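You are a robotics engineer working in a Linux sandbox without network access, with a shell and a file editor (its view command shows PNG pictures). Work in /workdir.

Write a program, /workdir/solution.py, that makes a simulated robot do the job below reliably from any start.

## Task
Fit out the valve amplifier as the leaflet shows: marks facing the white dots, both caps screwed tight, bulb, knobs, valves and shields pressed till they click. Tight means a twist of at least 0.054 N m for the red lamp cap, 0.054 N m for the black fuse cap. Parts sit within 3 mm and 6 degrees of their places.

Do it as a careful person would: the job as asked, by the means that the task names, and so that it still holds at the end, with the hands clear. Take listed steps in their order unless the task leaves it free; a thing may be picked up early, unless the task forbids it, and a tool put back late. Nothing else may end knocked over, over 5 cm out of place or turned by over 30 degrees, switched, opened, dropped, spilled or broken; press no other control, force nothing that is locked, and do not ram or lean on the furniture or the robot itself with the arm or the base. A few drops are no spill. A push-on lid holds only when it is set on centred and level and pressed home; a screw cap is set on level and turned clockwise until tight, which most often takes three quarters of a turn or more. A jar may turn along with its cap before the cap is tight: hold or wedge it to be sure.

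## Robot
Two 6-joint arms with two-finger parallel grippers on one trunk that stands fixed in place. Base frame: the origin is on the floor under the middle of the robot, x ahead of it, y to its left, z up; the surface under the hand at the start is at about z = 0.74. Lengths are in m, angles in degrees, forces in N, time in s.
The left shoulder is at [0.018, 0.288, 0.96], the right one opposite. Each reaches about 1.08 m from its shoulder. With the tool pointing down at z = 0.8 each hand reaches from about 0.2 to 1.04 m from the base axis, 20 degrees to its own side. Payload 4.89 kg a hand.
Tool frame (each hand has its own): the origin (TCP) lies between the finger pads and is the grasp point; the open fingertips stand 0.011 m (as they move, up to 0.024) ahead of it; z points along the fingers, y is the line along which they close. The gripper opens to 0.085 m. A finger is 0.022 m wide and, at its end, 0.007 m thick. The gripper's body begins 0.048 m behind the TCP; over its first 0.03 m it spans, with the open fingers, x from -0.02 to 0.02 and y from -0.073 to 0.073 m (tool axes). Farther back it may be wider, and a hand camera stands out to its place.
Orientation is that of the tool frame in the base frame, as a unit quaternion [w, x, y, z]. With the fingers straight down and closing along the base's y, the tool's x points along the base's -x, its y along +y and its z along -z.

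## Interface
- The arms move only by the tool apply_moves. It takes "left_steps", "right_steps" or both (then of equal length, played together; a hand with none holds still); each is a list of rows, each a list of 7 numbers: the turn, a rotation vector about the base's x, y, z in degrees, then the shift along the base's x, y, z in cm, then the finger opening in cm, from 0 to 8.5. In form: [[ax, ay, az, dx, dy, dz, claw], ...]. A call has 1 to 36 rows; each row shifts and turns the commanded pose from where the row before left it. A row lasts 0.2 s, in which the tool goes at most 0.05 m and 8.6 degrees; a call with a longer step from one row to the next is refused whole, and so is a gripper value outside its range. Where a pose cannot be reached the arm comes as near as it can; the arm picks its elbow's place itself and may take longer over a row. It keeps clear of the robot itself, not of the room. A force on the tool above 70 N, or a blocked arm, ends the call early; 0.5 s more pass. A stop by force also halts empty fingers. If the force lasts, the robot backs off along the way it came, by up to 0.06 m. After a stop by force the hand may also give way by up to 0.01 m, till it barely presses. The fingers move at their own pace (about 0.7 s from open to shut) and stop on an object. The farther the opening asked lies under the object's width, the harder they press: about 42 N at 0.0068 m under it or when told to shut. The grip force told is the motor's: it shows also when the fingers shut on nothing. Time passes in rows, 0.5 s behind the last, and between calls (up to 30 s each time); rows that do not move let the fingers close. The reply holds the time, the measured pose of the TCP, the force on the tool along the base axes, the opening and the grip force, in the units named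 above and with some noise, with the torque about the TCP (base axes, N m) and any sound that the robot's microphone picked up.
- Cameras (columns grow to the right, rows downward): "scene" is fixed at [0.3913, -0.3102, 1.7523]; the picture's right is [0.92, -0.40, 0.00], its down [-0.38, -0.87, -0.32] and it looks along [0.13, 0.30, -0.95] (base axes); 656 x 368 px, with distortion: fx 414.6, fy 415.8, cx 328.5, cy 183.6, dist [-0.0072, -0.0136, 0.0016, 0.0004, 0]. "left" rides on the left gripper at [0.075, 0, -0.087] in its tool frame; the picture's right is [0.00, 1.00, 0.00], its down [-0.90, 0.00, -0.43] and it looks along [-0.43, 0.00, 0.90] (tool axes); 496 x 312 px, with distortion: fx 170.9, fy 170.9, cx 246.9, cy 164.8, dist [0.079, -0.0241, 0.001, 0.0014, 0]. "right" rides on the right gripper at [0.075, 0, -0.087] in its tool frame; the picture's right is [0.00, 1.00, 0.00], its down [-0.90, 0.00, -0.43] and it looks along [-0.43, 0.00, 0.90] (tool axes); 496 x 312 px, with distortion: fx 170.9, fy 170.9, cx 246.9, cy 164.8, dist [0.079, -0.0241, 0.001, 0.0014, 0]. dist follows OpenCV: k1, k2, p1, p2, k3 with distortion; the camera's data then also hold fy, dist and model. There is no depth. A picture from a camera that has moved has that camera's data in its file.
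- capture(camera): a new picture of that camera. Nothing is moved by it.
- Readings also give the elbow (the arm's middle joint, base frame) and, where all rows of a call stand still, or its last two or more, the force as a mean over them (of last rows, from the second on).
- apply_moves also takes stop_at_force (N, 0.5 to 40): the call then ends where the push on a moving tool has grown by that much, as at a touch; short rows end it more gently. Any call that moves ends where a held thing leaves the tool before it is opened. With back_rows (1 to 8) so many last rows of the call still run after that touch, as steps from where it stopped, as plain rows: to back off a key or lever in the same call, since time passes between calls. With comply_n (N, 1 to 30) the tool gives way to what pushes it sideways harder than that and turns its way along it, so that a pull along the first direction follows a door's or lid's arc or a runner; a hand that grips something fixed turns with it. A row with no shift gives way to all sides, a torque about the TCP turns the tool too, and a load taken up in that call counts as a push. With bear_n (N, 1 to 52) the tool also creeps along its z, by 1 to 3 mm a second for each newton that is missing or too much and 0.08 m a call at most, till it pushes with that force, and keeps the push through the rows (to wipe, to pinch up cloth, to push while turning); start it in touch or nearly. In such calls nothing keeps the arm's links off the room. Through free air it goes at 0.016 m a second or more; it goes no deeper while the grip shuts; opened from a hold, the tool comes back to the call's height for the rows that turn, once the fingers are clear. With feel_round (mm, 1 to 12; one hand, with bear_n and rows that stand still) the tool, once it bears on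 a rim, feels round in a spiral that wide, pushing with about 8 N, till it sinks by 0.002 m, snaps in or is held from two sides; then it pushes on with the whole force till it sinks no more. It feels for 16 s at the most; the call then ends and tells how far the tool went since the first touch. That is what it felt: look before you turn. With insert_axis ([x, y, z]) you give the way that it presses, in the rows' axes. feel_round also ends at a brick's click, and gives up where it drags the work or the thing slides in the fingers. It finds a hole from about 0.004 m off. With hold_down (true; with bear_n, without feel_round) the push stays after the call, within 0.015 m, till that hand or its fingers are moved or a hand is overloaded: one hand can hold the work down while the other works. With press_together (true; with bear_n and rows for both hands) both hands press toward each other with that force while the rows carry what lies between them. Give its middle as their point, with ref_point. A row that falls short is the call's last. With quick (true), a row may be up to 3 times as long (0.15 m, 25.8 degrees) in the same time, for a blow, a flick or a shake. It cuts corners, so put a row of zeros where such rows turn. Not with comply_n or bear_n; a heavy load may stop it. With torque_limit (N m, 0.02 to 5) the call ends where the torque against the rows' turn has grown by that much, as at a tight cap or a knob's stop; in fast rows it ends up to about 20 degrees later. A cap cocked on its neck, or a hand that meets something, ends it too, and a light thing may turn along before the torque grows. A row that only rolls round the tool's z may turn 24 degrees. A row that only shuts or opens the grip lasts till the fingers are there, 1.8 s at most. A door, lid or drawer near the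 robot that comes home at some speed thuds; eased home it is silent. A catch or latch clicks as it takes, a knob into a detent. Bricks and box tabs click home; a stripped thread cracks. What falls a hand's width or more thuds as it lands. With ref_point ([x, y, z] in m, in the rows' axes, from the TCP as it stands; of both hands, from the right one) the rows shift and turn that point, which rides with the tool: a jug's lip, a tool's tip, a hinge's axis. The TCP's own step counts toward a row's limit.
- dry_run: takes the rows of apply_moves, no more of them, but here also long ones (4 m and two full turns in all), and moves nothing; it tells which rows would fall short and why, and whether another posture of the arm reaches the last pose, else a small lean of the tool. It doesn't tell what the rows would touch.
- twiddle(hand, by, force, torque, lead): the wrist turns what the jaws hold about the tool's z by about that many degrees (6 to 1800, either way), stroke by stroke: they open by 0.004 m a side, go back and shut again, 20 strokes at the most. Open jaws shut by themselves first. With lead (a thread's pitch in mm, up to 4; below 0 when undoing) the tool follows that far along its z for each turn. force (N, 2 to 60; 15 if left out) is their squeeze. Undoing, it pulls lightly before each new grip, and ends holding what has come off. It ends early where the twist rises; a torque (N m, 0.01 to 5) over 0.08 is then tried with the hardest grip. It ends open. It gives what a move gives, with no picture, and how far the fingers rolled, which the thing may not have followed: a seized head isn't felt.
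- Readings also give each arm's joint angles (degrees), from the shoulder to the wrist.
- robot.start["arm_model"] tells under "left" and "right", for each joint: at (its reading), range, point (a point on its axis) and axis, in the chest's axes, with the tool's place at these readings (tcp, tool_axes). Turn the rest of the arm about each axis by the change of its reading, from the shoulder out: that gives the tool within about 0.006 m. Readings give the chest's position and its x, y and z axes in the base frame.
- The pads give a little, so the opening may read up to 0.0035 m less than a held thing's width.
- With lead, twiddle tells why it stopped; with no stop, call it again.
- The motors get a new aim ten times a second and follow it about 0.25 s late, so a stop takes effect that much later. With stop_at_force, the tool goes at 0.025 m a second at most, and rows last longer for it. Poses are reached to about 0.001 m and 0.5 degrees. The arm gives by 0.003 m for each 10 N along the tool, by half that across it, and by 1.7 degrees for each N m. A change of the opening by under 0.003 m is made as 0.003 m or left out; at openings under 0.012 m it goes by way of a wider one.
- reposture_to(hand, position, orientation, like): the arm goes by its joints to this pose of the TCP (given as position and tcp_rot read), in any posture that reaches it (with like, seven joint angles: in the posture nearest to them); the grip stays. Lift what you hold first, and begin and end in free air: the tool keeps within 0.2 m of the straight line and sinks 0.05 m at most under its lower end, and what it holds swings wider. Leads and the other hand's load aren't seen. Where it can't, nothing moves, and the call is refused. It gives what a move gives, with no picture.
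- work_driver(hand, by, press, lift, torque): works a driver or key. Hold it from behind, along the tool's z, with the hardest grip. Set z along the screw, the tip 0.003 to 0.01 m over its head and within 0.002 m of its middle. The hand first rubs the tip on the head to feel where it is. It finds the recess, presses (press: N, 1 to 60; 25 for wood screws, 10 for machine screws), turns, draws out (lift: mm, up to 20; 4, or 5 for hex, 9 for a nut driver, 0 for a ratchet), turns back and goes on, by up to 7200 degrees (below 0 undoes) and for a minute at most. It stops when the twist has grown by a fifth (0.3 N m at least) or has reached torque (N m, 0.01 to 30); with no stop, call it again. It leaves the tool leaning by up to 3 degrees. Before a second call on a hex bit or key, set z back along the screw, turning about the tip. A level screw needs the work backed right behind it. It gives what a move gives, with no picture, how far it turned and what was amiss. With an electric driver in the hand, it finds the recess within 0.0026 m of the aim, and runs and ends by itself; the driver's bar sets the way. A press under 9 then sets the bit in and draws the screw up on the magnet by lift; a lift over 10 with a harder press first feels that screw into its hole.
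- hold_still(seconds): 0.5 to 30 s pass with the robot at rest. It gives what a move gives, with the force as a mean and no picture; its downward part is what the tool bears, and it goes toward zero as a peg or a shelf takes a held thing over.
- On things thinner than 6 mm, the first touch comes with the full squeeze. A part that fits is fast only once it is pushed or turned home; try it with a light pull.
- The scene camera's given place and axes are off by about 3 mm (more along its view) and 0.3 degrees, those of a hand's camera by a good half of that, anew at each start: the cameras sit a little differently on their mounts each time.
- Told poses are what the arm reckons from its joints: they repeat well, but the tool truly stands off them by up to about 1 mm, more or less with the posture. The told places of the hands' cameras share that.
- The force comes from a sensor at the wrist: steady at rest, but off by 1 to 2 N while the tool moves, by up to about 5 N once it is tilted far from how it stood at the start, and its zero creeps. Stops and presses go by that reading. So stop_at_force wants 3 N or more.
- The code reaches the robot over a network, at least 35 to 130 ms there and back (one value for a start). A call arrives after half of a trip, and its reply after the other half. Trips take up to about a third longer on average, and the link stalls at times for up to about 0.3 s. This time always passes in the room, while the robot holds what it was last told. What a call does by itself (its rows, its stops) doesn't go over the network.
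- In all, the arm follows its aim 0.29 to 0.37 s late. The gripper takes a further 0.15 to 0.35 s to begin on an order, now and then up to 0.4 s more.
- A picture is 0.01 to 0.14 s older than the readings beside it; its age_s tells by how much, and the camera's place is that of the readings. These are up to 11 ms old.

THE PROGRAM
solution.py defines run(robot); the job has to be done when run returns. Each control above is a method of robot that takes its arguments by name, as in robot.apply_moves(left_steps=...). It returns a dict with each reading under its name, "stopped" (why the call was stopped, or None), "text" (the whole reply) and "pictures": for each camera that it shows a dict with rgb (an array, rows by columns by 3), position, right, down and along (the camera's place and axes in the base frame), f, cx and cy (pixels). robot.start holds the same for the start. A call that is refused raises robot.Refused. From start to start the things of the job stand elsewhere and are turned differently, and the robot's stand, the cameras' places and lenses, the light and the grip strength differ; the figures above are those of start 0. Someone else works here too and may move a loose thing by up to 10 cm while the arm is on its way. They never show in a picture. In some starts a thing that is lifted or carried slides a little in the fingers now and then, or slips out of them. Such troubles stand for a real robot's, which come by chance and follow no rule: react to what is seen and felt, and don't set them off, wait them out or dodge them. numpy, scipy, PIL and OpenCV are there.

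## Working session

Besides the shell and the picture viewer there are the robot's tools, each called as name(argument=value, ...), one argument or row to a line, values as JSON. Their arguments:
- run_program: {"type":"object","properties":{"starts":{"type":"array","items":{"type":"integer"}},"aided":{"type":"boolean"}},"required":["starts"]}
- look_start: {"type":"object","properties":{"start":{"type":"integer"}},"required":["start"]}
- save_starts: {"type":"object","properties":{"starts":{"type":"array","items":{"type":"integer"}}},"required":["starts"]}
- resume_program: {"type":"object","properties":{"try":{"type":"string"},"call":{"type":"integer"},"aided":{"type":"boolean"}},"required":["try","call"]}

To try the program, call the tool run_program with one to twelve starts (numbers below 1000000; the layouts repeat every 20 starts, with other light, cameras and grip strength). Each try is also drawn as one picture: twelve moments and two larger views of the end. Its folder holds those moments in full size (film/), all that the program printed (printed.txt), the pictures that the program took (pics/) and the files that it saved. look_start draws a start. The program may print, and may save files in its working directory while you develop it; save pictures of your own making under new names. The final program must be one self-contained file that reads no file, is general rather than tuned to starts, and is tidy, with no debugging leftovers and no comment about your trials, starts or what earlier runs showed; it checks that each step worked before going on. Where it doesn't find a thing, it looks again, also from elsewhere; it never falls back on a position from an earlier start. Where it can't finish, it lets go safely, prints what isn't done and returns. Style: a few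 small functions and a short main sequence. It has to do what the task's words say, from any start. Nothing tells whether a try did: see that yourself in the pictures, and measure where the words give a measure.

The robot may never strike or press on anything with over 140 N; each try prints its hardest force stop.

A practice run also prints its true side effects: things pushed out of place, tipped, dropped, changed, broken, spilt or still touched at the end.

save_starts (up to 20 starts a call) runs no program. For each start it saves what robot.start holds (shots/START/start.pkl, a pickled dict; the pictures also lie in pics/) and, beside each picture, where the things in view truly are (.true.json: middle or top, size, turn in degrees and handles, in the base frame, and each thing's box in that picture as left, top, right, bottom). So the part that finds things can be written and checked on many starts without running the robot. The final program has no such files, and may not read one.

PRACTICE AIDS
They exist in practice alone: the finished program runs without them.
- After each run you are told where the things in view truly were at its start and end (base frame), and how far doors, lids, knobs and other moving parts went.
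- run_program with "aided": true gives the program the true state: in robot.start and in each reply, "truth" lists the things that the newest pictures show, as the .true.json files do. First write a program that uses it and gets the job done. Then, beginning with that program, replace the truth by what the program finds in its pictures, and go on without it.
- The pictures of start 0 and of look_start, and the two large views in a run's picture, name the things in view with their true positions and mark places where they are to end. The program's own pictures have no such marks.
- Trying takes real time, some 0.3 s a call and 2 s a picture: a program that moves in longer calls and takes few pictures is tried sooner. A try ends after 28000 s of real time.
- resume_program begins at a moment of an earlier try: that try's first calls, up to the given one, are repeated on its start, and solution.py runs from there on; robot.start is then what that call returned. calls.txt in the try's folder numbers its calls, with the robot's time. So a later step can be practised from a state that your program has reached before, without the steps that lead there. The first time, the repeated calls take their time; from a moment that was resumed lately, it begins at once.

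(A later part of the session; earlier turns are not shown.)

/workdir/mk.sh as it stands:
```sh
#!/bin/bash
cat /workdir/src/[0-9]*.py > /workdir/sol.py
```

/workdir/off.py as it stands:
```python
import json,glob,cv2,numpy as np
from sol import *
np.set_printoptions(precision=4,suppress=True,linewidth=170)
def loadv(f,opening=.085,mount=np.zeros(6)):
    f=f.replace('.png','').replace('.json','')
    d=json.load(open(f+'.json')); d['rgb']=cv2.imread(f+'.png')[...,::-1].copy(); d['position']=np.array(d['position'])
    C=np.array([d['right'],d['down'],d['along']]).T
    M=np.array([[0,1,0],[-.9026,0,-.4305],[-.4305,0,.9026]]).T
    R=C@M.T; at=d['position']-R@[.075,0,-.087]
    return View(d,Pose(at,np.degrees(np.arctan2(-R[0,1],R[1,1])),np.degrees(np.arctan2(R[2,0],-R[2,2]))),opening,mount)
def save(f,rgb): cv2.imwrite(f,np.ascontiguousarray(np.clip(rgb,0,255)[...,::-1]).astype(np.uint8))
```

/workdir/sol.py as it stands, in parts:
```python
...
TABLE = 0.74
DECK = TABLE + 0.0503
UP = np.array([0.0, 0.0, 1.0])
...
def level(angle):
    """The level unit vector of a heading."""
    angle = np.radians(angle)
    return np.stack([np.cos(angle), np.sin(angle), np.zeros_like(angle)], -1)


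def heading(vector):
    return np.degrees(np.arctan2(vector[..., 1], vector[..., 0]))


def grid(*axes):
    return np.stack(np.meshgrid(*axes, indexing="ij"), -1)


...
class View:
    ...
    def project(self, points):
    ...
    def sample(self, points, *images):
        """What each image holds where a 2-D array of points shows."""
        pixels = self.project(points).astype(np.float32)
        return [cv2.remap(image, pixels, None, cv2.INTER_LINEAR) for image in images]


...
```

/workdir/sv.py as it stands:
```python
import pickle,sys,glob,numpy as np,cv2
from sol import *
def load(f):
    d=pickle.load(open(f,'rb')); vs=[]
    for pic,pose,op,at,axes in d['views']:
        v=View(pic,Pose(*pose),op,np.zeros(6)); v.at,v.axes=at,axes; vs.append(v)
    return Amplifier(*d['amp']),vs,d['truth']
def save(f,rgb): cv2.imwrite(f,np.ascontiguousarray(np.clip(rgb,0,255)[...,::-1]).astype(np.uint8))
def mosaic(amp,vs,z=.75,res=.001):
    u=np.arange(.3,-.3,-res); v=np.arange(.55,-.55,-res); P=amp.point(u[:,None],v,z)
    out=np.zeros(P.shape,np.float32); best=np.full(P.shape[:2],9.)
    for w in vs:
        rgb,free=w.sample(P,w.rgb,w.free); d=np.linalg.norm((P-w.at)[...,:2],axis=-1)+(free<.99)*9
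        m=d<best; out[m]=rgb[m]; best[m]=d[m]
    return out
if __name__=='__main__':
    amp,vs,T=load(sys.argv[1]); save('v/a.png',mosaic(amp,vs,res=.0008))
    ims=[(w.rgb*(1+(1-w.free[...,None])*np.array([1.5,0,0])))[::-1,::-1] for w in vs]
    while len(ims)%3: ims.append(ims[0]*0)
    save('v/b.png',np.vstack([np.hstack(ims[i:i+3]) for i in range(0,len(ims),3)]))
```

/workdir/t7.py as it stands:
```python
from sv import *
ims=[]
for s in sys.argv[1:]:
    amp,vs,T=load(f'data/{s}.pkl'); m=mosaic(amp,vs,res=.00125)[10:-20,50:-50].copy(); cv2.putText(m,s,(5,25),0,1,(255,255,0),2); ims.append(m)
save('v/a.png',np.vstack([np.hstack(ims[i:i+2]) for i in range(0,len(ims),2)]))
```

View /workdir/start0/pics/000_scene.png

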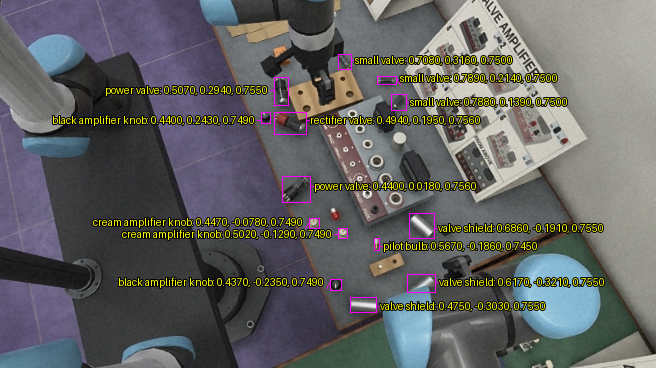

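```bash
cd /workdir && python t7.py 0 1 2 3 4 5 && python -c "
import pickle
d=pickle.load(open('data/0.pkl','rb'))
for t in d['truth']: print(t)
print(d['amp'])
" && cat t8.py
```

```text
{'name': 'mains fuse', 'centre': [0.547, -0.242, 0.761], 'size': [0.006, 0.006, 0.032], 'yaw': -92.0, 'tilt': 0, 'foot_top_z': [0.745, 0.777]}
{'name': 'small valve', 'centre': [0.788, 0.139, 0.75], 'size': [0.021, 0.021, 0.053], 'yaw': -149.0, 'tilt': 90, 'foot_top_z': [0.74, 0.761]}
{'name': 'valve shield', 'centre': [0.475, -0.303, 0.755], 'size': [0.029, 0.029, 0.059], 'yaw': 75.0, 'tilt': 90, 'foot_top_z': [0.74, 0.769]}
{'name': 'small valve', 'centre': [0.708, 0.316, 0.75], 'size': [0.021, 0.021, 0.053], 'yaw': 100.0, 'tilt': 90, 'foot_top_z': [0.74, 0.761]}
{'name': 'valve shield', 'centre': [0.686, -0.191, 0.755], 'size': [0.029, 0.029, 0.059], 'yaw': 36.0, 'tilt': 90, 'foot_top_z': [0.74, 0.769]}
{'name': 'small valve', 'centre': [0.789, 0.214, 0.75], 'size': [0.021, 0.021, 0.053], 'yaw': -21.0, 'tilt': 90, 'foot_top_z': [0.74, 0.761]}
{'name': 'valve shield', 'centre': [0.617, -0.321, 0.755], 'size': [0.029, 0.029, 0.059], 'yaw': 116.0, 'tilt': 90, 'foot_top_z': [0.74, 0.769]}
{'name': 'power valve', 'centre': [0.507, 0.294, 0.755], 'size': [0.032, 0.032, 0.081], 'yaw': -26.0, 'tilt': 92, 'foot_top_z': [0.735, 0.776]}
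{'name': 'power valve', 'centre': [0.44, 0.018, 0.756], 'size': [0.032, 0.032, 0.081], 'yaw': 106.0, 'tilt': 92, 'foot_top_z': [0.732, 0.779]}
{'name': 'rectifier valve', 'centre': [0.494, 0.195, 0.756], 'size': [0.033, 0.033, 0.093], 'yaw': -141.0, 'tilt': 90, 'foot_top_z': [0.737, 0.776]}
{'name': 'cream amplifier knob', 'centre': [0.447, -0.078, 0.749], 'size': [0.026, 0.026, 0.018], 'yaw': -25.0, 'tilt': 0, 'foot_top_z': [0.74, 0.758]}
{'name': 'black amplifier knob', 'centre': [0.646, 0.338, 0.749], 'size': [0.026, 0.026, 0.018], 'yaw': -120.0, 'tilt': 0, 'foot_top_z': [0.74, 0.758]}
{'name': 'black amplifier knob', 'centre': [0.437, -0.235, 0.749], 'size': [0.026, 0.026, 0.018], 'yaw': 157.0, 'tilt': 0, 'foot_top_z': [0.74, 0.758]}
{'name': 'black amplifier knob', 'centre': [0.44, 0.243, 0.749], 'size': [0.026, 0.026, 0.018], 'yaw': 11.0, 'tilt': 0, 'foot_top_z': [0.74, 0.758]}
{'name': 'cream amplifier knob', 'centre': [0.502, -0.129, 0.749], 'size': [0.026, 0.026, 0.018], 'yaw': -63.0, 'tilt': 0, 'foot_top_z': [0.74, 0.758]}
{'name': 'pilot bulb', 'centre': [0.567, -0.186, 0.745], 'size': [0.011, 0.011, 0.027], 'yaw': 166.0, 'tilt': 87, 'foot_top_z': [0.738, 0.752]}
{'name': 'red lamp cap', 'centre': [0.503, -0.08, 0.75], 'size': [0.022, 0.021, 0.029], 'yaw': 0.0, 'tilt': 94, 'foot_top_z': [0.739, 0.762]}
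{'name': 'black fuse cap', 'centre': [0.738, -0.227, 0.749], 'size': [0.02, 0.019, 0.023], 'yaw': -84.0, 'tilt': 90, 'foot_top_z': [0.74, 0.759]}
(np.float64(0.6453650599556029), np.float64(0.011422830725781286), np.float64(0.00028607409346501707))
from off import *
import pickle
# close orthos of the parts in start 0 (run 005 pictures), along their axes
fs=sorted(glob.glob('runs/00[5789]_start0/pics/*t.png'))
vs=[loadv(f) for f in fs]
items=[('rect',.494,.195,.7565,-51),('power',.507,.294,.7555,-116),('small',.789,.214,.7505,-21),('small',.788,.139,.7505,-149),('shield',.686,-.191,.7545,126),('lamp',.502,-.077,.7505,-88),('fcap',.7393,-.2259,.749,180),('bulb',.567,-.186,.745,76),('bk',.437,-.235,.758,0),('ck',.447,-.078,.758,0)]
ims=[]
for n,x,y,z,h in items:
    c=np.array([x,y,z]); best=None
    for v,f in zip(vs,fs):
        d=v.at-c; P=c+grid(np.linspace(-.02,.02,5),np.linspace(-.02,.02,5),[0])[:,:,0]
        if v.sample(P,v.free)[0].min()<.99: continue
        sc=np.linalg.norm(d)*(1+4*abs(d@level(h))/np.linalg.norm(d))*(1+np.hypot(*d[:2])/d[2])
        if best is None or sc<best[0]: best=(sc,v,f)
    v=best[1]; r=.0002
    P=c+np.arange(-125,125)[:,None,None]*r*level(h+90)+np.arange(-275,275)[None,:,None]*r*level(h)
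    im=cv2.remap(v.rgb,v.project(P).astype(np.float32),None,cv2.INTER_CUBIC)
    for k in range(25,550,50): im[:8,k]=(255,255,0); im[-8:,k]=(255,255,0)
    for k in range(25,250,50): im[k,:8]=(255,255,0)
    cv2.putText(im,f'{n} {(v.at-c).round(2)}',(10,25),0,.5,(255,255,0),1); ims.append(im)
ims+= [ims[0]*0]*2
save('v/a.png',np.vstack([np.hstack(ims[i:i+3]) for i in range(0,12,3)]))
```

View /workdir/v/a.png

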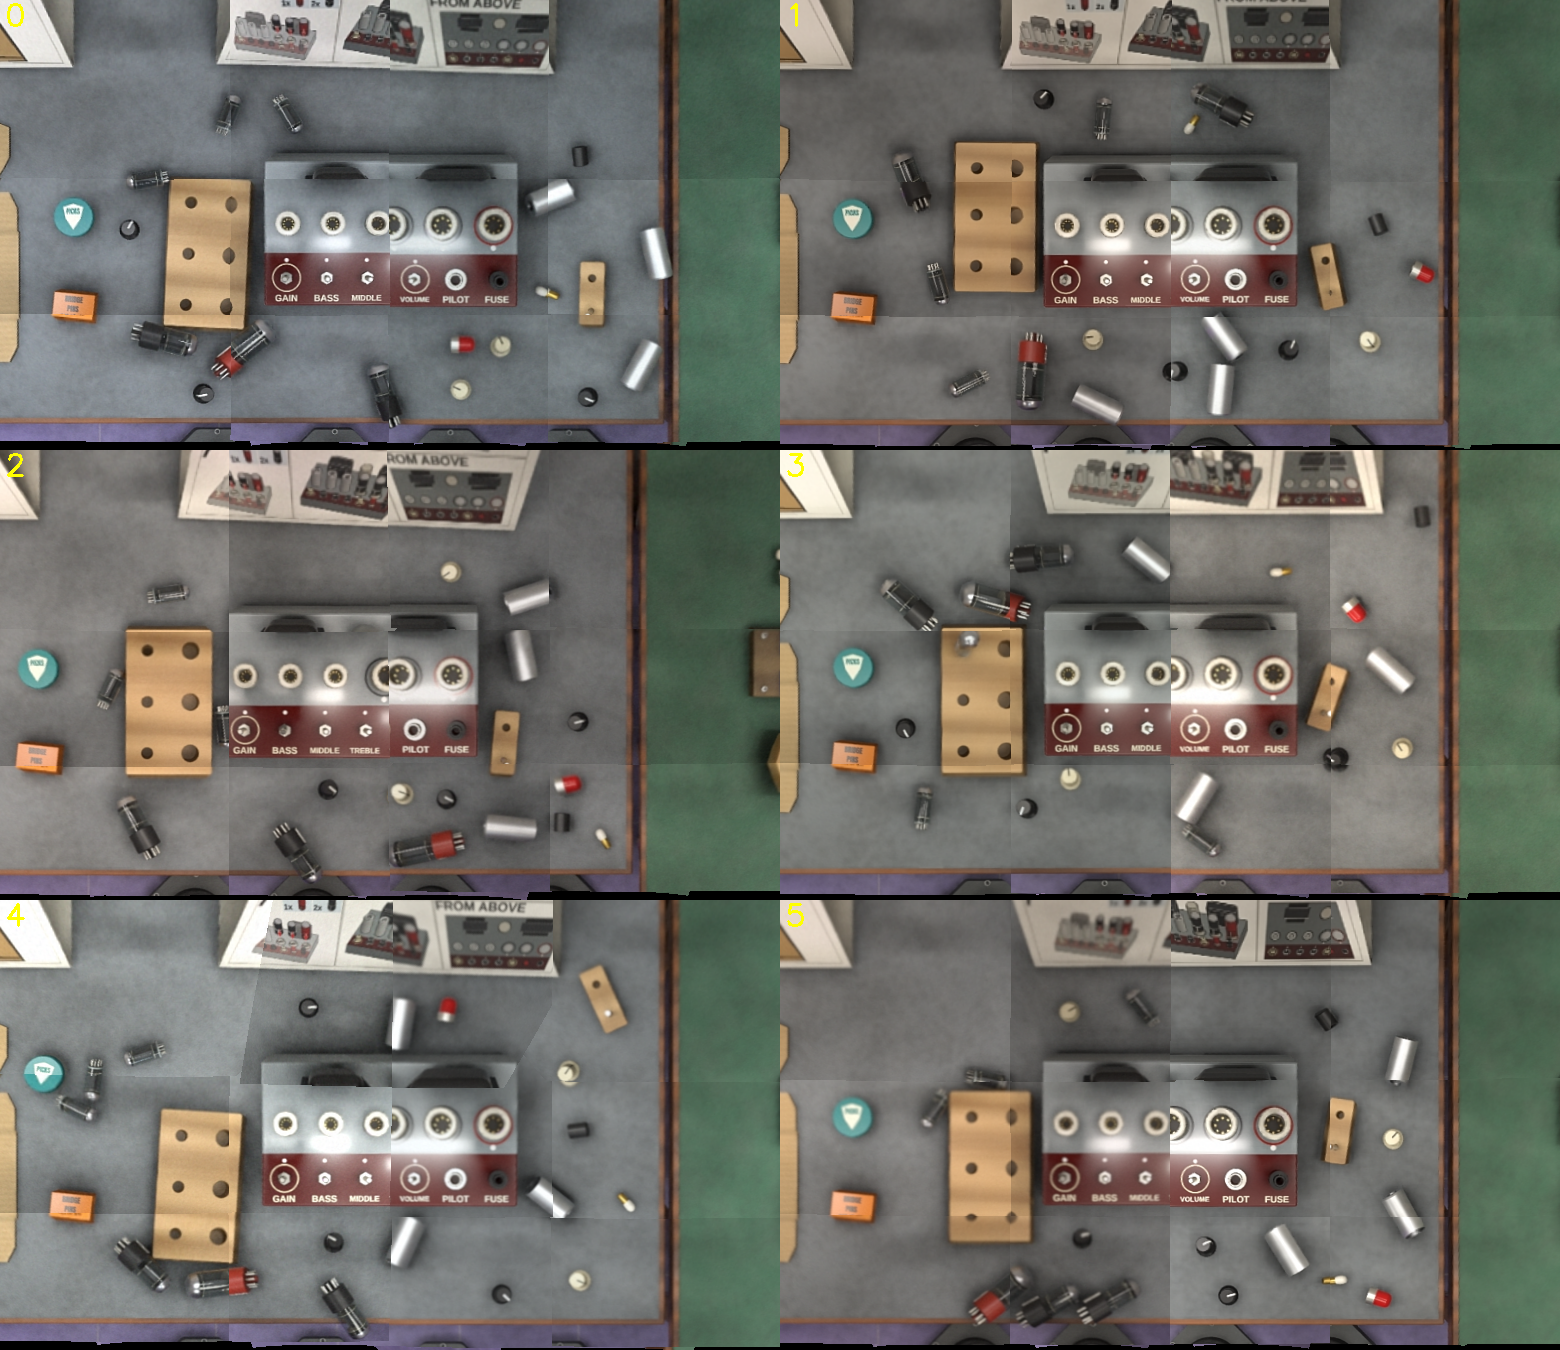

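```bash
cd /workdir && cat > t7.py <<'E'
from sv import *
ims=[]
for s in sys.argv[1:]:
    amp,vs,T=load(f'data/{s}.pkl'); m=mosaic(amp,vs,res=.0016)[15:-15,55:-85].copy(); cv2.putText(m,s,(5,25),0,1,(255,255,0),2); ims.append(m)
while len(ims)%3: ims.append(ims[0]*0)
save('v/a.png',np.vstack([np.hstack(ims[i:i+3]) for i in range(0,len(ims),3)]))
E
python t7.py 6 7 8 9 10 11 12 13 14 15 16 17 18 19
```

```text
(no output)
```

View /workdir/v/a.png

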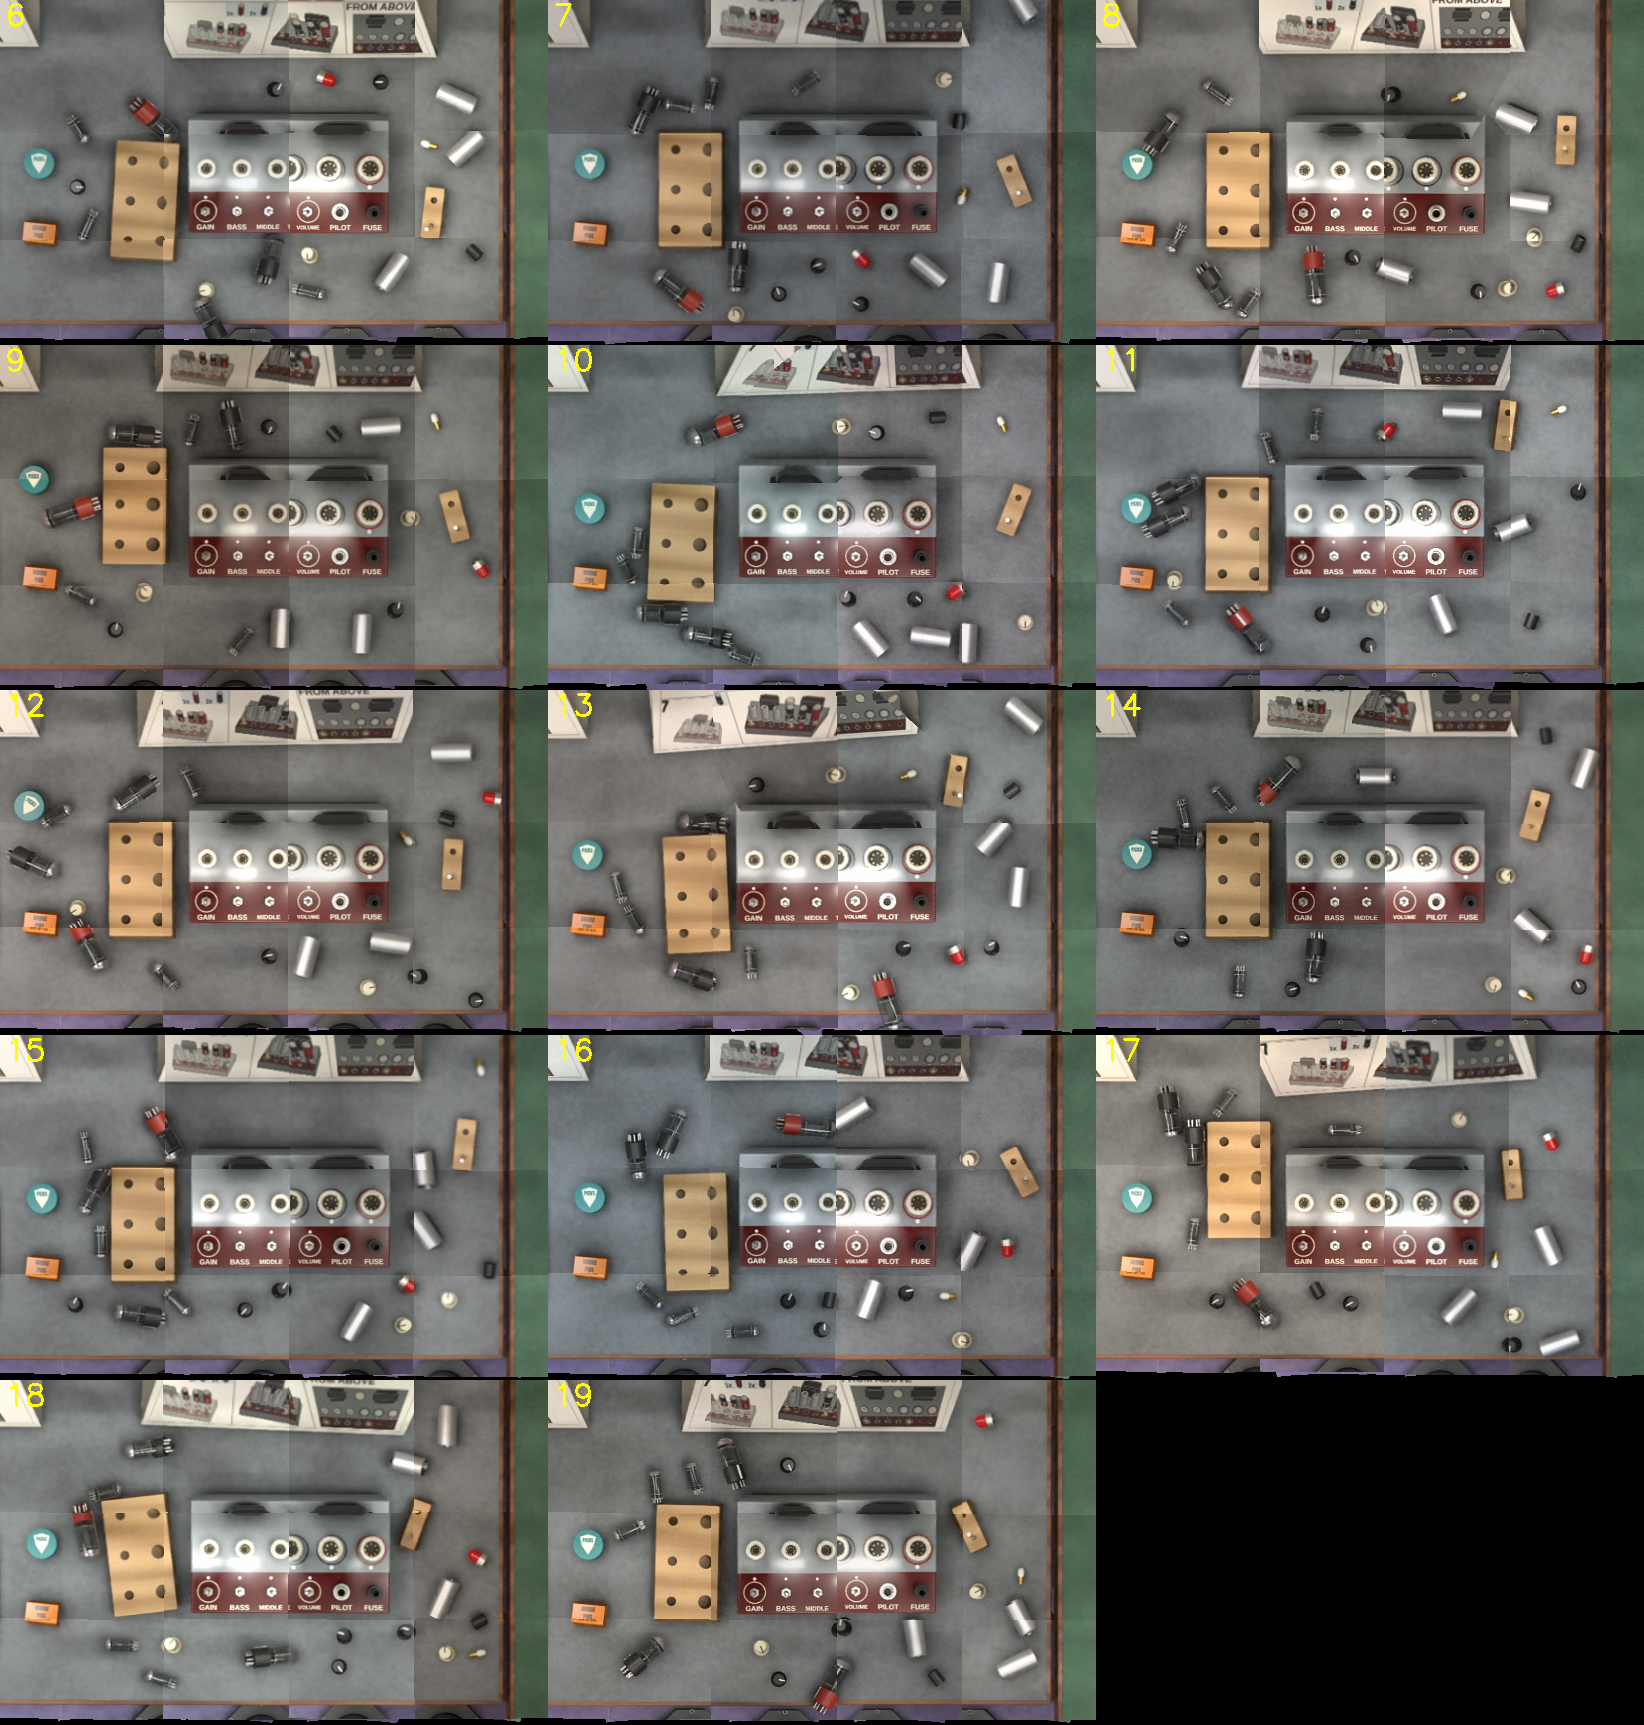

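```bash
cd /workdir && python - <<'E'
import pickle,collections,numpy as np
D=collections.defaultdict(list)
for s in range(20):
    d=pickle.load(open(f'data/{s}.pkl','rb'))
    for t in d['truth']: D[t['name']].append((t['tilt'],t['centre'][2],s))
for k,v in D.items():
    c=collections.defaultdict(list)
    for a,b,s in v: c[(a,b)].append(s)
    print(k,len(v),{k:(len(x) if len(x)>2 else x) for k,x in c.items()})
E
ls shots | head -30; ls runs; nproc; python -c "import cv2,scipy,numpy;print(cv2.__version__,scipy.__version__,numpy.__version__)"; python -c "import sklearn" ; python -c "import torch"
```

```text
0
1
10
11
12
13
14
15
16
17
18
19
2
3
4
5
6
7
8
9
002_start1
003_start0
004_start0
005_start0
006_start0
007_start0
008_start0
009_start0
010_start0
011_start1
011_start10
011_start2
011_start3
011_start4
011_start5
011_start6
011_start7
011_start8
011_start9
012_start1
012_start11
012_start12
012_start13
012_start14
012_start15
012_start16
012_start17
012_start18
012_start19
012_start4
2
4.12.0 1.16.1 2.3.5Traceback (most recent call last):
  File "<stdin>", line 5, in <module>
KeyError: 'tilt'
Traceback (most recent call last):
  File "<string>", line 1, in <module>
    import sklearn
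ModuleNotFoundError: No module named 'sklearn'
Traceback (most recent call last):
  File "<string>", line 1, in <module>
    import torch
ModuleNotFoundError: No module named 'torch'
```

```bash
cd /workdir && python - <<'E'
import pickle,collections,numpy as np
D=collections.defaultdict(list)
for s in range(20):
    d=pickle.load(open(f'data/{s}.pkl','rb'))
    for t in d['truth']: D[t['name']].append((t.get('tilt'),t['centre'][2],s))
for k,v in D.items():
    c=collections.defaultdict(list)
    for a,b,s in v: c[(a,b)].append(s)
    print(k,len(v),{k:(len(x) if len(x)>2 else x) for k,x in c.items()})
E
```

```text
mains fuse 20 {(0, 0.761): 20}
small valve 60 {(90, 0.75): 58, (0, 0.778): [3], (90, 0.751): [17]}
valve shield 60 {(90, 0.755): 60}
power valve 40 {(92, 0.755): 10, (92, 0.756): 30}
rectifier valve 20 {(90, 0.756): 19, (90, 0.757): [11]}
cream amplifier knob 40 {(0, 0.749): 40}
black amplifier knob 60 {(0, 0.749): 60}
pilot bulb 20 {(87, 0.745): 20}
red lamp cap 19 {(94, 0.75): 19}
black fuse cap 4 {(90, 0.749): 4}
brown flat box right lid wing 1 {(None, 0.741): [8]}
amplifier leaflet 1 {(0, 0.873): [13]}
```

```bash
cd /workdir
cat > d1.py <<'E'
from sv import *
def mask_amp(view,amp):
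    hidden=np.zeros(view.free.shape,np.uint8)
    for box,top in (((-0.087,0.098,-0.151,0.151),DECK),((0.035,0.098,-0.135,0.135),DECK+.072)):
        pts=np.concatenate([amp.box(*box,z) for z in (TABLE if top==DECK else DECK,top)])
        cv2.fillConvexPoly(hidden,cv2.convexHull(view.project(pts).astype(np.int32)),1)
    return view.free*(1-hidden)
def tones(view,amp):
    free=mask_amp(view,amp)
    tone=np.log(view.rgb+12)@np.float32([[.33,1,0],[.34,-1,-1],[.33,0,1]])
    spots=view.at*[1,1,0]+grid(*[np.arange(-.2,.2,.005)]*2,[TABLE])[:,:,0]
    t,f=view.sample(spots,tone,free)
    mat=np.median(t[(f>.99)&(np.abs(t[...,1:]).max(-1)<.25)],0)
    tone=tone-mat; local=0
    sig=5/(view.at[2]-TABLE)
    for spread in (.3,.2,.12):
        w=free*np.exp(-.5*(((tone-local)/np.float32([spread,.06,.06]))**2).sum(-1))+1e-3*0
        s=cv2.GaussianBlur(cv2.resize(np.dstack([tone*w[...,None],w]),None,fx=.25,fy=.25,interpolation=cv2.INTER_AREA),(0,0),sig/4)
        local=cv2.resize(s[...,:3]/(s[...,3:]+.005),tone.shape[1::-1])
    return tone-local,free
def show(t):
    g=t[...,0]-.33*(t[...,1]+t[...,2]); return 110*np.exp(np.stack([g+t[...,1],g,g+t[...,2]],-1))-12
if __name__=='__main__':
    rows=[]
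    for s in range(20):
        amp,vs,T=load(f'data/{s}.pkl'); row=[]
        for v in vs: v.tone,v.clear=tones(v,amp)
        for name,n,off in (('small valve',3,0),('power valve',2,90),('rectifier valve',1,90),('valve shield',2,90),('red lamp cap',1,90),('pilot bulb',1,90),('black amplifier knob',1,90),('cream amplifier knob',1,90),('mains fuse',1,0)):
            ts=[t for t in T if t['name']==name]
            for i in range(n):
                L=int(ts[0]['size'][2]*1000 if ts else 29)+16 if 'knob' not in name else 40
                if i>=len(ts): row.append(np.zeros((44,L,3))); continue
                t=ts[i]; c=np.array(t['centre']); h=t['yaw']+off
                if t['tilt']==0: c[2]=t['foot_top_z'][1]
                P=c+.001*((np.arange(44)-21.5)[:,None,None]*level(h+90)+(np.arange(L)-L/2+.5)[None,:,None]*level(h))
                v=min(vs,key=lambda v:np.linalg.norm(v.at-c)+.5*(1-v.sample(P,v.clear)[0].mean()))
                a,f=v.sample(P,v.tone,v.clear); row.append(show(a)*f[...,None])
        rows.append(np.hstack(row))
    save('v/a.png',cv2.resize(np.vstack(rows),None,fx=1.8,fy=1.8,interpolation=cv2.INTER_CUBIC))
E
time python d1.py
```

```text
real	0m5.541s
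user	0m5.489s
sys	0m0.370s
```

View /workdir/v/a.png

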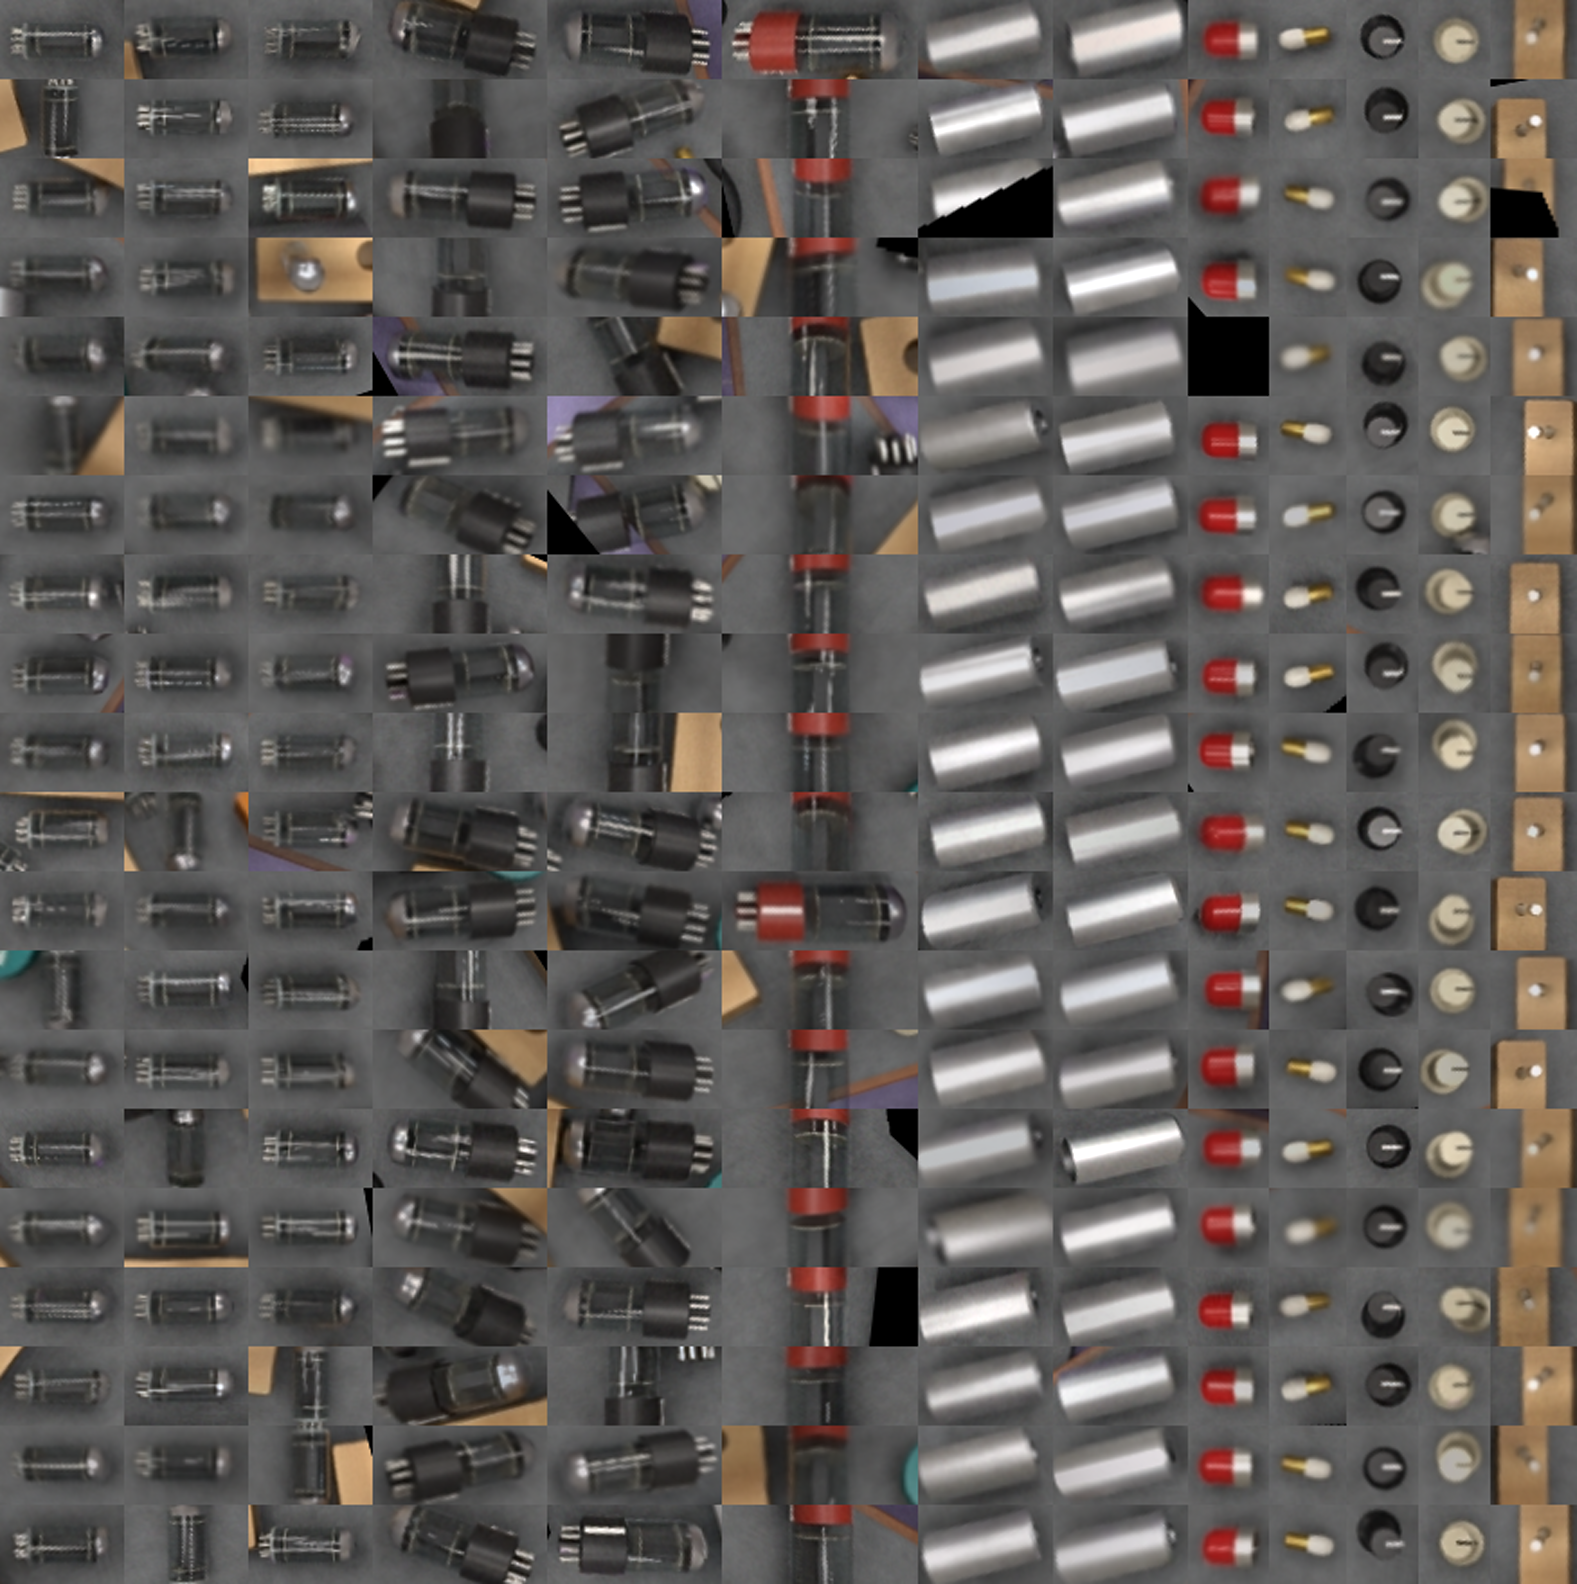

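```bash
cd /workdir && cat > src/3_parts.py <<'E'


# ---------------------------------------------------------------- finding the parts

# Brightness, redness and blueness against the mat and the amount of fine detail: means and spreads.
MATERIALS = {
    "mat": ((0.0, 0.0, 0.0, -4.0), (0.06, 0.025, 0.025, 0.5)),
    "shade": ((-0.2, 0.0, 0.0, -3.5), (0.15, 0.03, 0.03, 0.6)),
    "wood": ((0.4, 0.22, -0.4, -3.5), (0.25, 0.08, 0.15, 0.8)),
    "other": ((0.0, 0.0, 0.0, -3.0), (0.6, 0.35, 0.35, 1.0)),
    "black": ((-0.55, 0.0, 0.0, -3.2), (0.2, 0.04, 0.04, 0.7)),
    "glass": ((-0.3, 0.0, 0.0, -2.7), (0.2, 0.04, 0.04, 0.6)),
    "pins": ((0.0, 0.0, 0.0, -2.0), (0.3, 0.04, 0.04, 0.6)),
    "getter": ((0.1, 0.04, 0.0, -2.6), (0.25, 0.04, 0.04, 0.6)),
    "steel": ((0.6, 0.0, 0.0, -3.0), (0.25, 0.04, 0.04, 0.7)),
    "brick": ((0.0, 0.8, -0.1, -3.0), (0.2, 0.2, 0.08, 0.7)),
    "red": ((-0.2, 1.4, 0.0, -2.8), (0.2, 0.4, 0.1, 0.7)),
    "cream": ((0.55, 0.04, -0.17, -2.8), (0.2, 0.04, 0.06, 0.7)),
    "white": ((0.6, 0.02, -0.07, -2.4), (0.25, 0.04, 0.06, 0.7)),
    "brass": ((0.2, 0.15, -0.55, -2.4), (0.25, 0.08, 0.25, 0.7)),
}


class Kind(NamedTuple):
    """The bands are (end, radius, material) in mm from the foot; the width is that in the fingers."""
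    name: str
    count: int
    width: float
    bands: tuple
    pitch: float = 0.0

    @property
    def length(self):
        return self.bands[-1][0] / 1000

    @property
    def radius(self):
        return max(band[1] for band in self.bands) / 1000


RECTIFIER = Kind("rectifier", 1, 0.0324, ((12.5, 9.5, "pins"), (39, 16, "brick"), (79, 15, "glass"), (93, 11, "getter")))
POWER = Kind("power valve", 2, 0.0283, ((12.5, 9.5, "pins"), (39, 16, "black"), (69, 13, "glass"), (81, 10, "getter")), -2)
SMALL = Kind("small valve", 3, 0.021, ((9, 6, "pins"), (43, 9, "glass"), (53, 7, "getter")))
SHIELD = Kind("shield", 3, 0.0283, ((59, 14.3, "steel"),))
LAMP_CAP = Kind("lamp cap", 1, 0.0195, ((10, 11, "steel"), (29, 10, "red")), -4)
FUSE_CAP = Kind("fuse cap", 1, 0.0197, ((22, 9, "black"),))
BULB = Kind("bulb", 1, 0.0105, ((13, 4.5, "brass"), (27, 5.5, "white")), 3)
BLACK_KNOB = Kind("black knob", 3, 0.0183, ((18, 12.5, "black"),), 90)
CREAM_KNOB = Kind("cream knob", 2, 0.0183, ((18, 12.5, "cream"),), 90)
KINDS = (RECTIFIER, POWER, SMALL, SHIELD, LAMP_CAP, FUSE_CAP, BULB, BLACK_KNOB, CREAM_KNOB)


def tones(view):
    """A picture in the terms of the materials."""
    tone = np.log(view.rgb + 12) @ np.float32([[0.33, 1, 0], [0.34, -1, -1], [0.33, 0, 1]])
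    below, free = view.sample(view.at * [1, 1, 0] + grid(*[np.arange(-0.2, 0.2, 0.005)] * 2, [TABLE])[:, :, 0],
                              tone, view.free)
    tone, mat = tone - np.median(below[(free > 0.99) & (np.abs(below[..., 1:]).max(-1) < 0.25)], 0), 0
    for spread in (0.3, 0.2, 0.12):
        weight = view.free * np.exp(-0.5 * (((tone - mat) / np.float32([spread, 0.06, 0.06])) ** 2).sum(-1))
        sums = cv2.resize(np.dstack([tone * weight[..., None], weight]), None, fx=0.25, fy=0.25,
                          interpolation=cv2.INTER_AREA)
        sums = cv2.GaussianBlur(sums, (0, 0), 1.2 / (view.at[2] - TABLE))
        mat = cv2.resize(sums[..., :3] / (sums[..., 3:] + 0.005), tone.shape[1::-1])
    light = cv2.GaussianBlur(tone[..., 0], (0, 0), 0.6)
    detail = cv2.GaussianBlur(np.abs(light - cv2.medianBlur(light, 5)), (0, 0), 1.3)
    return np.dstack([tone - mat, np.log(detail + 0.006)])


def likeness(tone, material):
    """The logarithm of the chance density of a material, with long tails."""
    mean, spread = np.float32(MATERIALS[material])
    return -6 * np.log1p((((tone - mean) / spread) ** 2).sum(-1) / 8) - np.log(spread).sum()


def evidence(view, material):
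    """How much each pixel speaks for a material and against the background."""
    if material not in view.evidence:
        background = np.logaddexp.reduce([likeness(view.tone, m) for m in ("mat", "shade", "wood", "other")]) - 1
        view.evidence[material] = (likeness(view.tone, material) - background).clip(-2.5, 2.5)
    return view.evidence[material]


def plan_view(views, points, images):
    """Images of several views, laid over each other on a level grid; the nearest and steepest count most."""
    total, weights = 0, 0.003
    for view in views:
        offset = points - view.at
        weight = np.exp(-(offset[..., :2] ** 2).sum(-1) / (0.35 * offset[..., 2]) ** 2).astype(np.float32)
        if weight.max() > 0.003:
            free, *layers = view.sample(points, view.free, *images(view))
            total, weights = total + np.stack(layers, -1) * (weight * free)[..., None], weights + weight * free
    return total / np.asarray(weights)[..., None]


def outline(kind, heading, step):
    """A mask for each band of a part as seen from above."""
    size = int(np.hypot(kind.length / 2, kind.radius) / step) + 1
    offsets = grid(*[np.arange(-size, size + 1) * step * 1000] * 2)
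    along, across = offsets @ level(heading)[:2] + 500 * kind.length, np.abs(offsets @ level(heading + 90)[:2])
    starts = [0, *(band[0] for band in kind.bands)]
    insides = [np.minimum(np.minimum(along - start, end - along), radius - across)
               for start, (end, radius, _) in zip(starts, kind.bands)]
    if kind.pitch == 90:
        insides = [kind.bands[0][1] - np.linalg.norm(offsets, axis=-1)]
    return [(inside / (1000 * step) + 0.5).clip(0, 1).astype(np.float32) for inside in insides]


def match(views, kind, points, headings):
    """For each point of a level grid, the evidence (by the square cm) for a part there, and its best heading."""
    step = points[1, 0, 0] - points[0, 0, 0]
    height = TABLE + (0.008 if kind.pitch == 90 else kind.radius)
    layers = plan_view(views, points * [1, 1, 0] + height * UP, lambda view: [evidence(view, b[2]) for b in kind.bands])
    headings = headings[:1] if kind.pitch == 90 else headings
    scores = np.array([sum(cv2.filter2D(layers[..., i], -1, mask, borderType=cv2.BORDER_CONSTANT)
                           for i, mask in enumerate(outline(kind, angle, step))) for angle in headings])
    return scores.max(0) * (100 * step) ** 2, headings[scores.argmax(0)]
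E
./mk.sh
cat > d2.py <<'E'
from sv import *
import sol,time
from d1 import mask_amp,show
NAMES={'rectifier valve':RECTIFIER,'power valve':POWER,'small valve':SMALL,'valve shield':SHIELD,'red lamp cap':LAMP_CAP,'black fuse cap':FUSE_CAP,'pilot bulb':BULB,'black amplifier knob':BLACK_KNOB,'cream amplifier knob':CREAM_KNOB}
def prep(s):
    amp,vs,T=load(f'data/{s}.pkl')
    for v in vs: v.free=mask_amp(v,amp); v.tone=tones(v); v.evidence={}
    return amp,vs,T
def patch(vs,c,h,L=120,W=50,res=.001):
    P=c+res*((np.arange(W)-W/2+.5)[:,None,None]*level(h+90)+(np.arange(L)-L/2+.5)[None,:,None]*level(h))
    return P
if __name__=='__main__':
    out={}; 
    for s in range(20):
        amp,vs,T=prep(s)
        for t in T:
            k=NAMES.get(t['name'])
            if not k or (t['tilt']==0 and k.pitch!=90): continue
            c=np.array(t['centre']); P=c+grid(*[np.arange(-60,61)*.001]*2,[0])[:,:,0]
            sc,hd=match(vs,k,P,np.arange(0,360,4.))
            w=sc[56:65,56:65]; i,j=np.unravel_index(w.argmax(),w.shape)
            c2=P[56+i,56+j]; h=hd[56+i,56+j]
            Q=patch(vs,c2,h)
            near=sorted(vs,key=lambda v:np.linalg.norm(v.at-c2)+.5*(1-v.sample(Q,v.free)[0].mean()))[:2]
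            out.setdefault(k.name,[]).append(dict(s=s,c=c2,h=h,d=c2-c,sc=w.max(),one=near[0].sample(Q,near[0].tone)[0],two=near[1].sample(Q,near[1].tone)[0],avg=plan_view(vs,Q,lambda v:[v.tone[...,i].copy() for i in range(4)])))
    pickle.dump(out,open('data/patches.pkl','wb'))
    rows=[]
    for n,ps in out.items():
        A=np.array([p['one'] for p in ps]); m=np.median(A,0)
        print(n,len(ps),'score',np.percentile([p['sc'] for p in ps],[0,10,50,100]).round(1),'err',np.percentile([np.hypot(*p['d'][:2])*1e3 for p in ps],[50,90,100]).round(1))
        g=lambda a:np.repeat(a[...,None],3,-1)
        rows.append(np.hstack([show(m),g(128+m[...,0]*200),g((m[...,3]+5.2)*80)]))
    save('v/a.png',cv2.resize(np.vstack(rows),None,fx=3,fy=3,interpolation=cv2.INTER_CUBIC))
E
time python d2.py
```

```text
small valve 59 score [ 3.8  8.5 12.2 17.9] err [2.  3.2 4.1]
shield 60 score [-0.6  4.5  8.4 15.2] err [2.2 4.1 5. ]
power valve 40 score [ 2.6 21.  31.2 45.8] err [2.8 4.1 4.2]
rectifier 20 score [17.8 19.7 28.1 39.8] err [2.8 4.3 5. ]
cream knob 40 score [ 9.3  9.7 10.9 11.9] err [1.4 2.8 3.2]
black knob 60 score [ 0.6  2.6  6.8 10.8] err [1.4 3.2 5. ]
bulb 20 score [4.2 4.2 4.8 5.3] err [1.4 2.2 2.2]
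lamp cap 19 score [6.2 6.4 7.7 9. ] err [1.4 2.8 3. ]
fuse cap 4 score [6.1 6.2 6.8 9. ] err [3.5 4.1 4.1]
real	2m9.358s
user	1m59.445s
sys	0m0.861s
```

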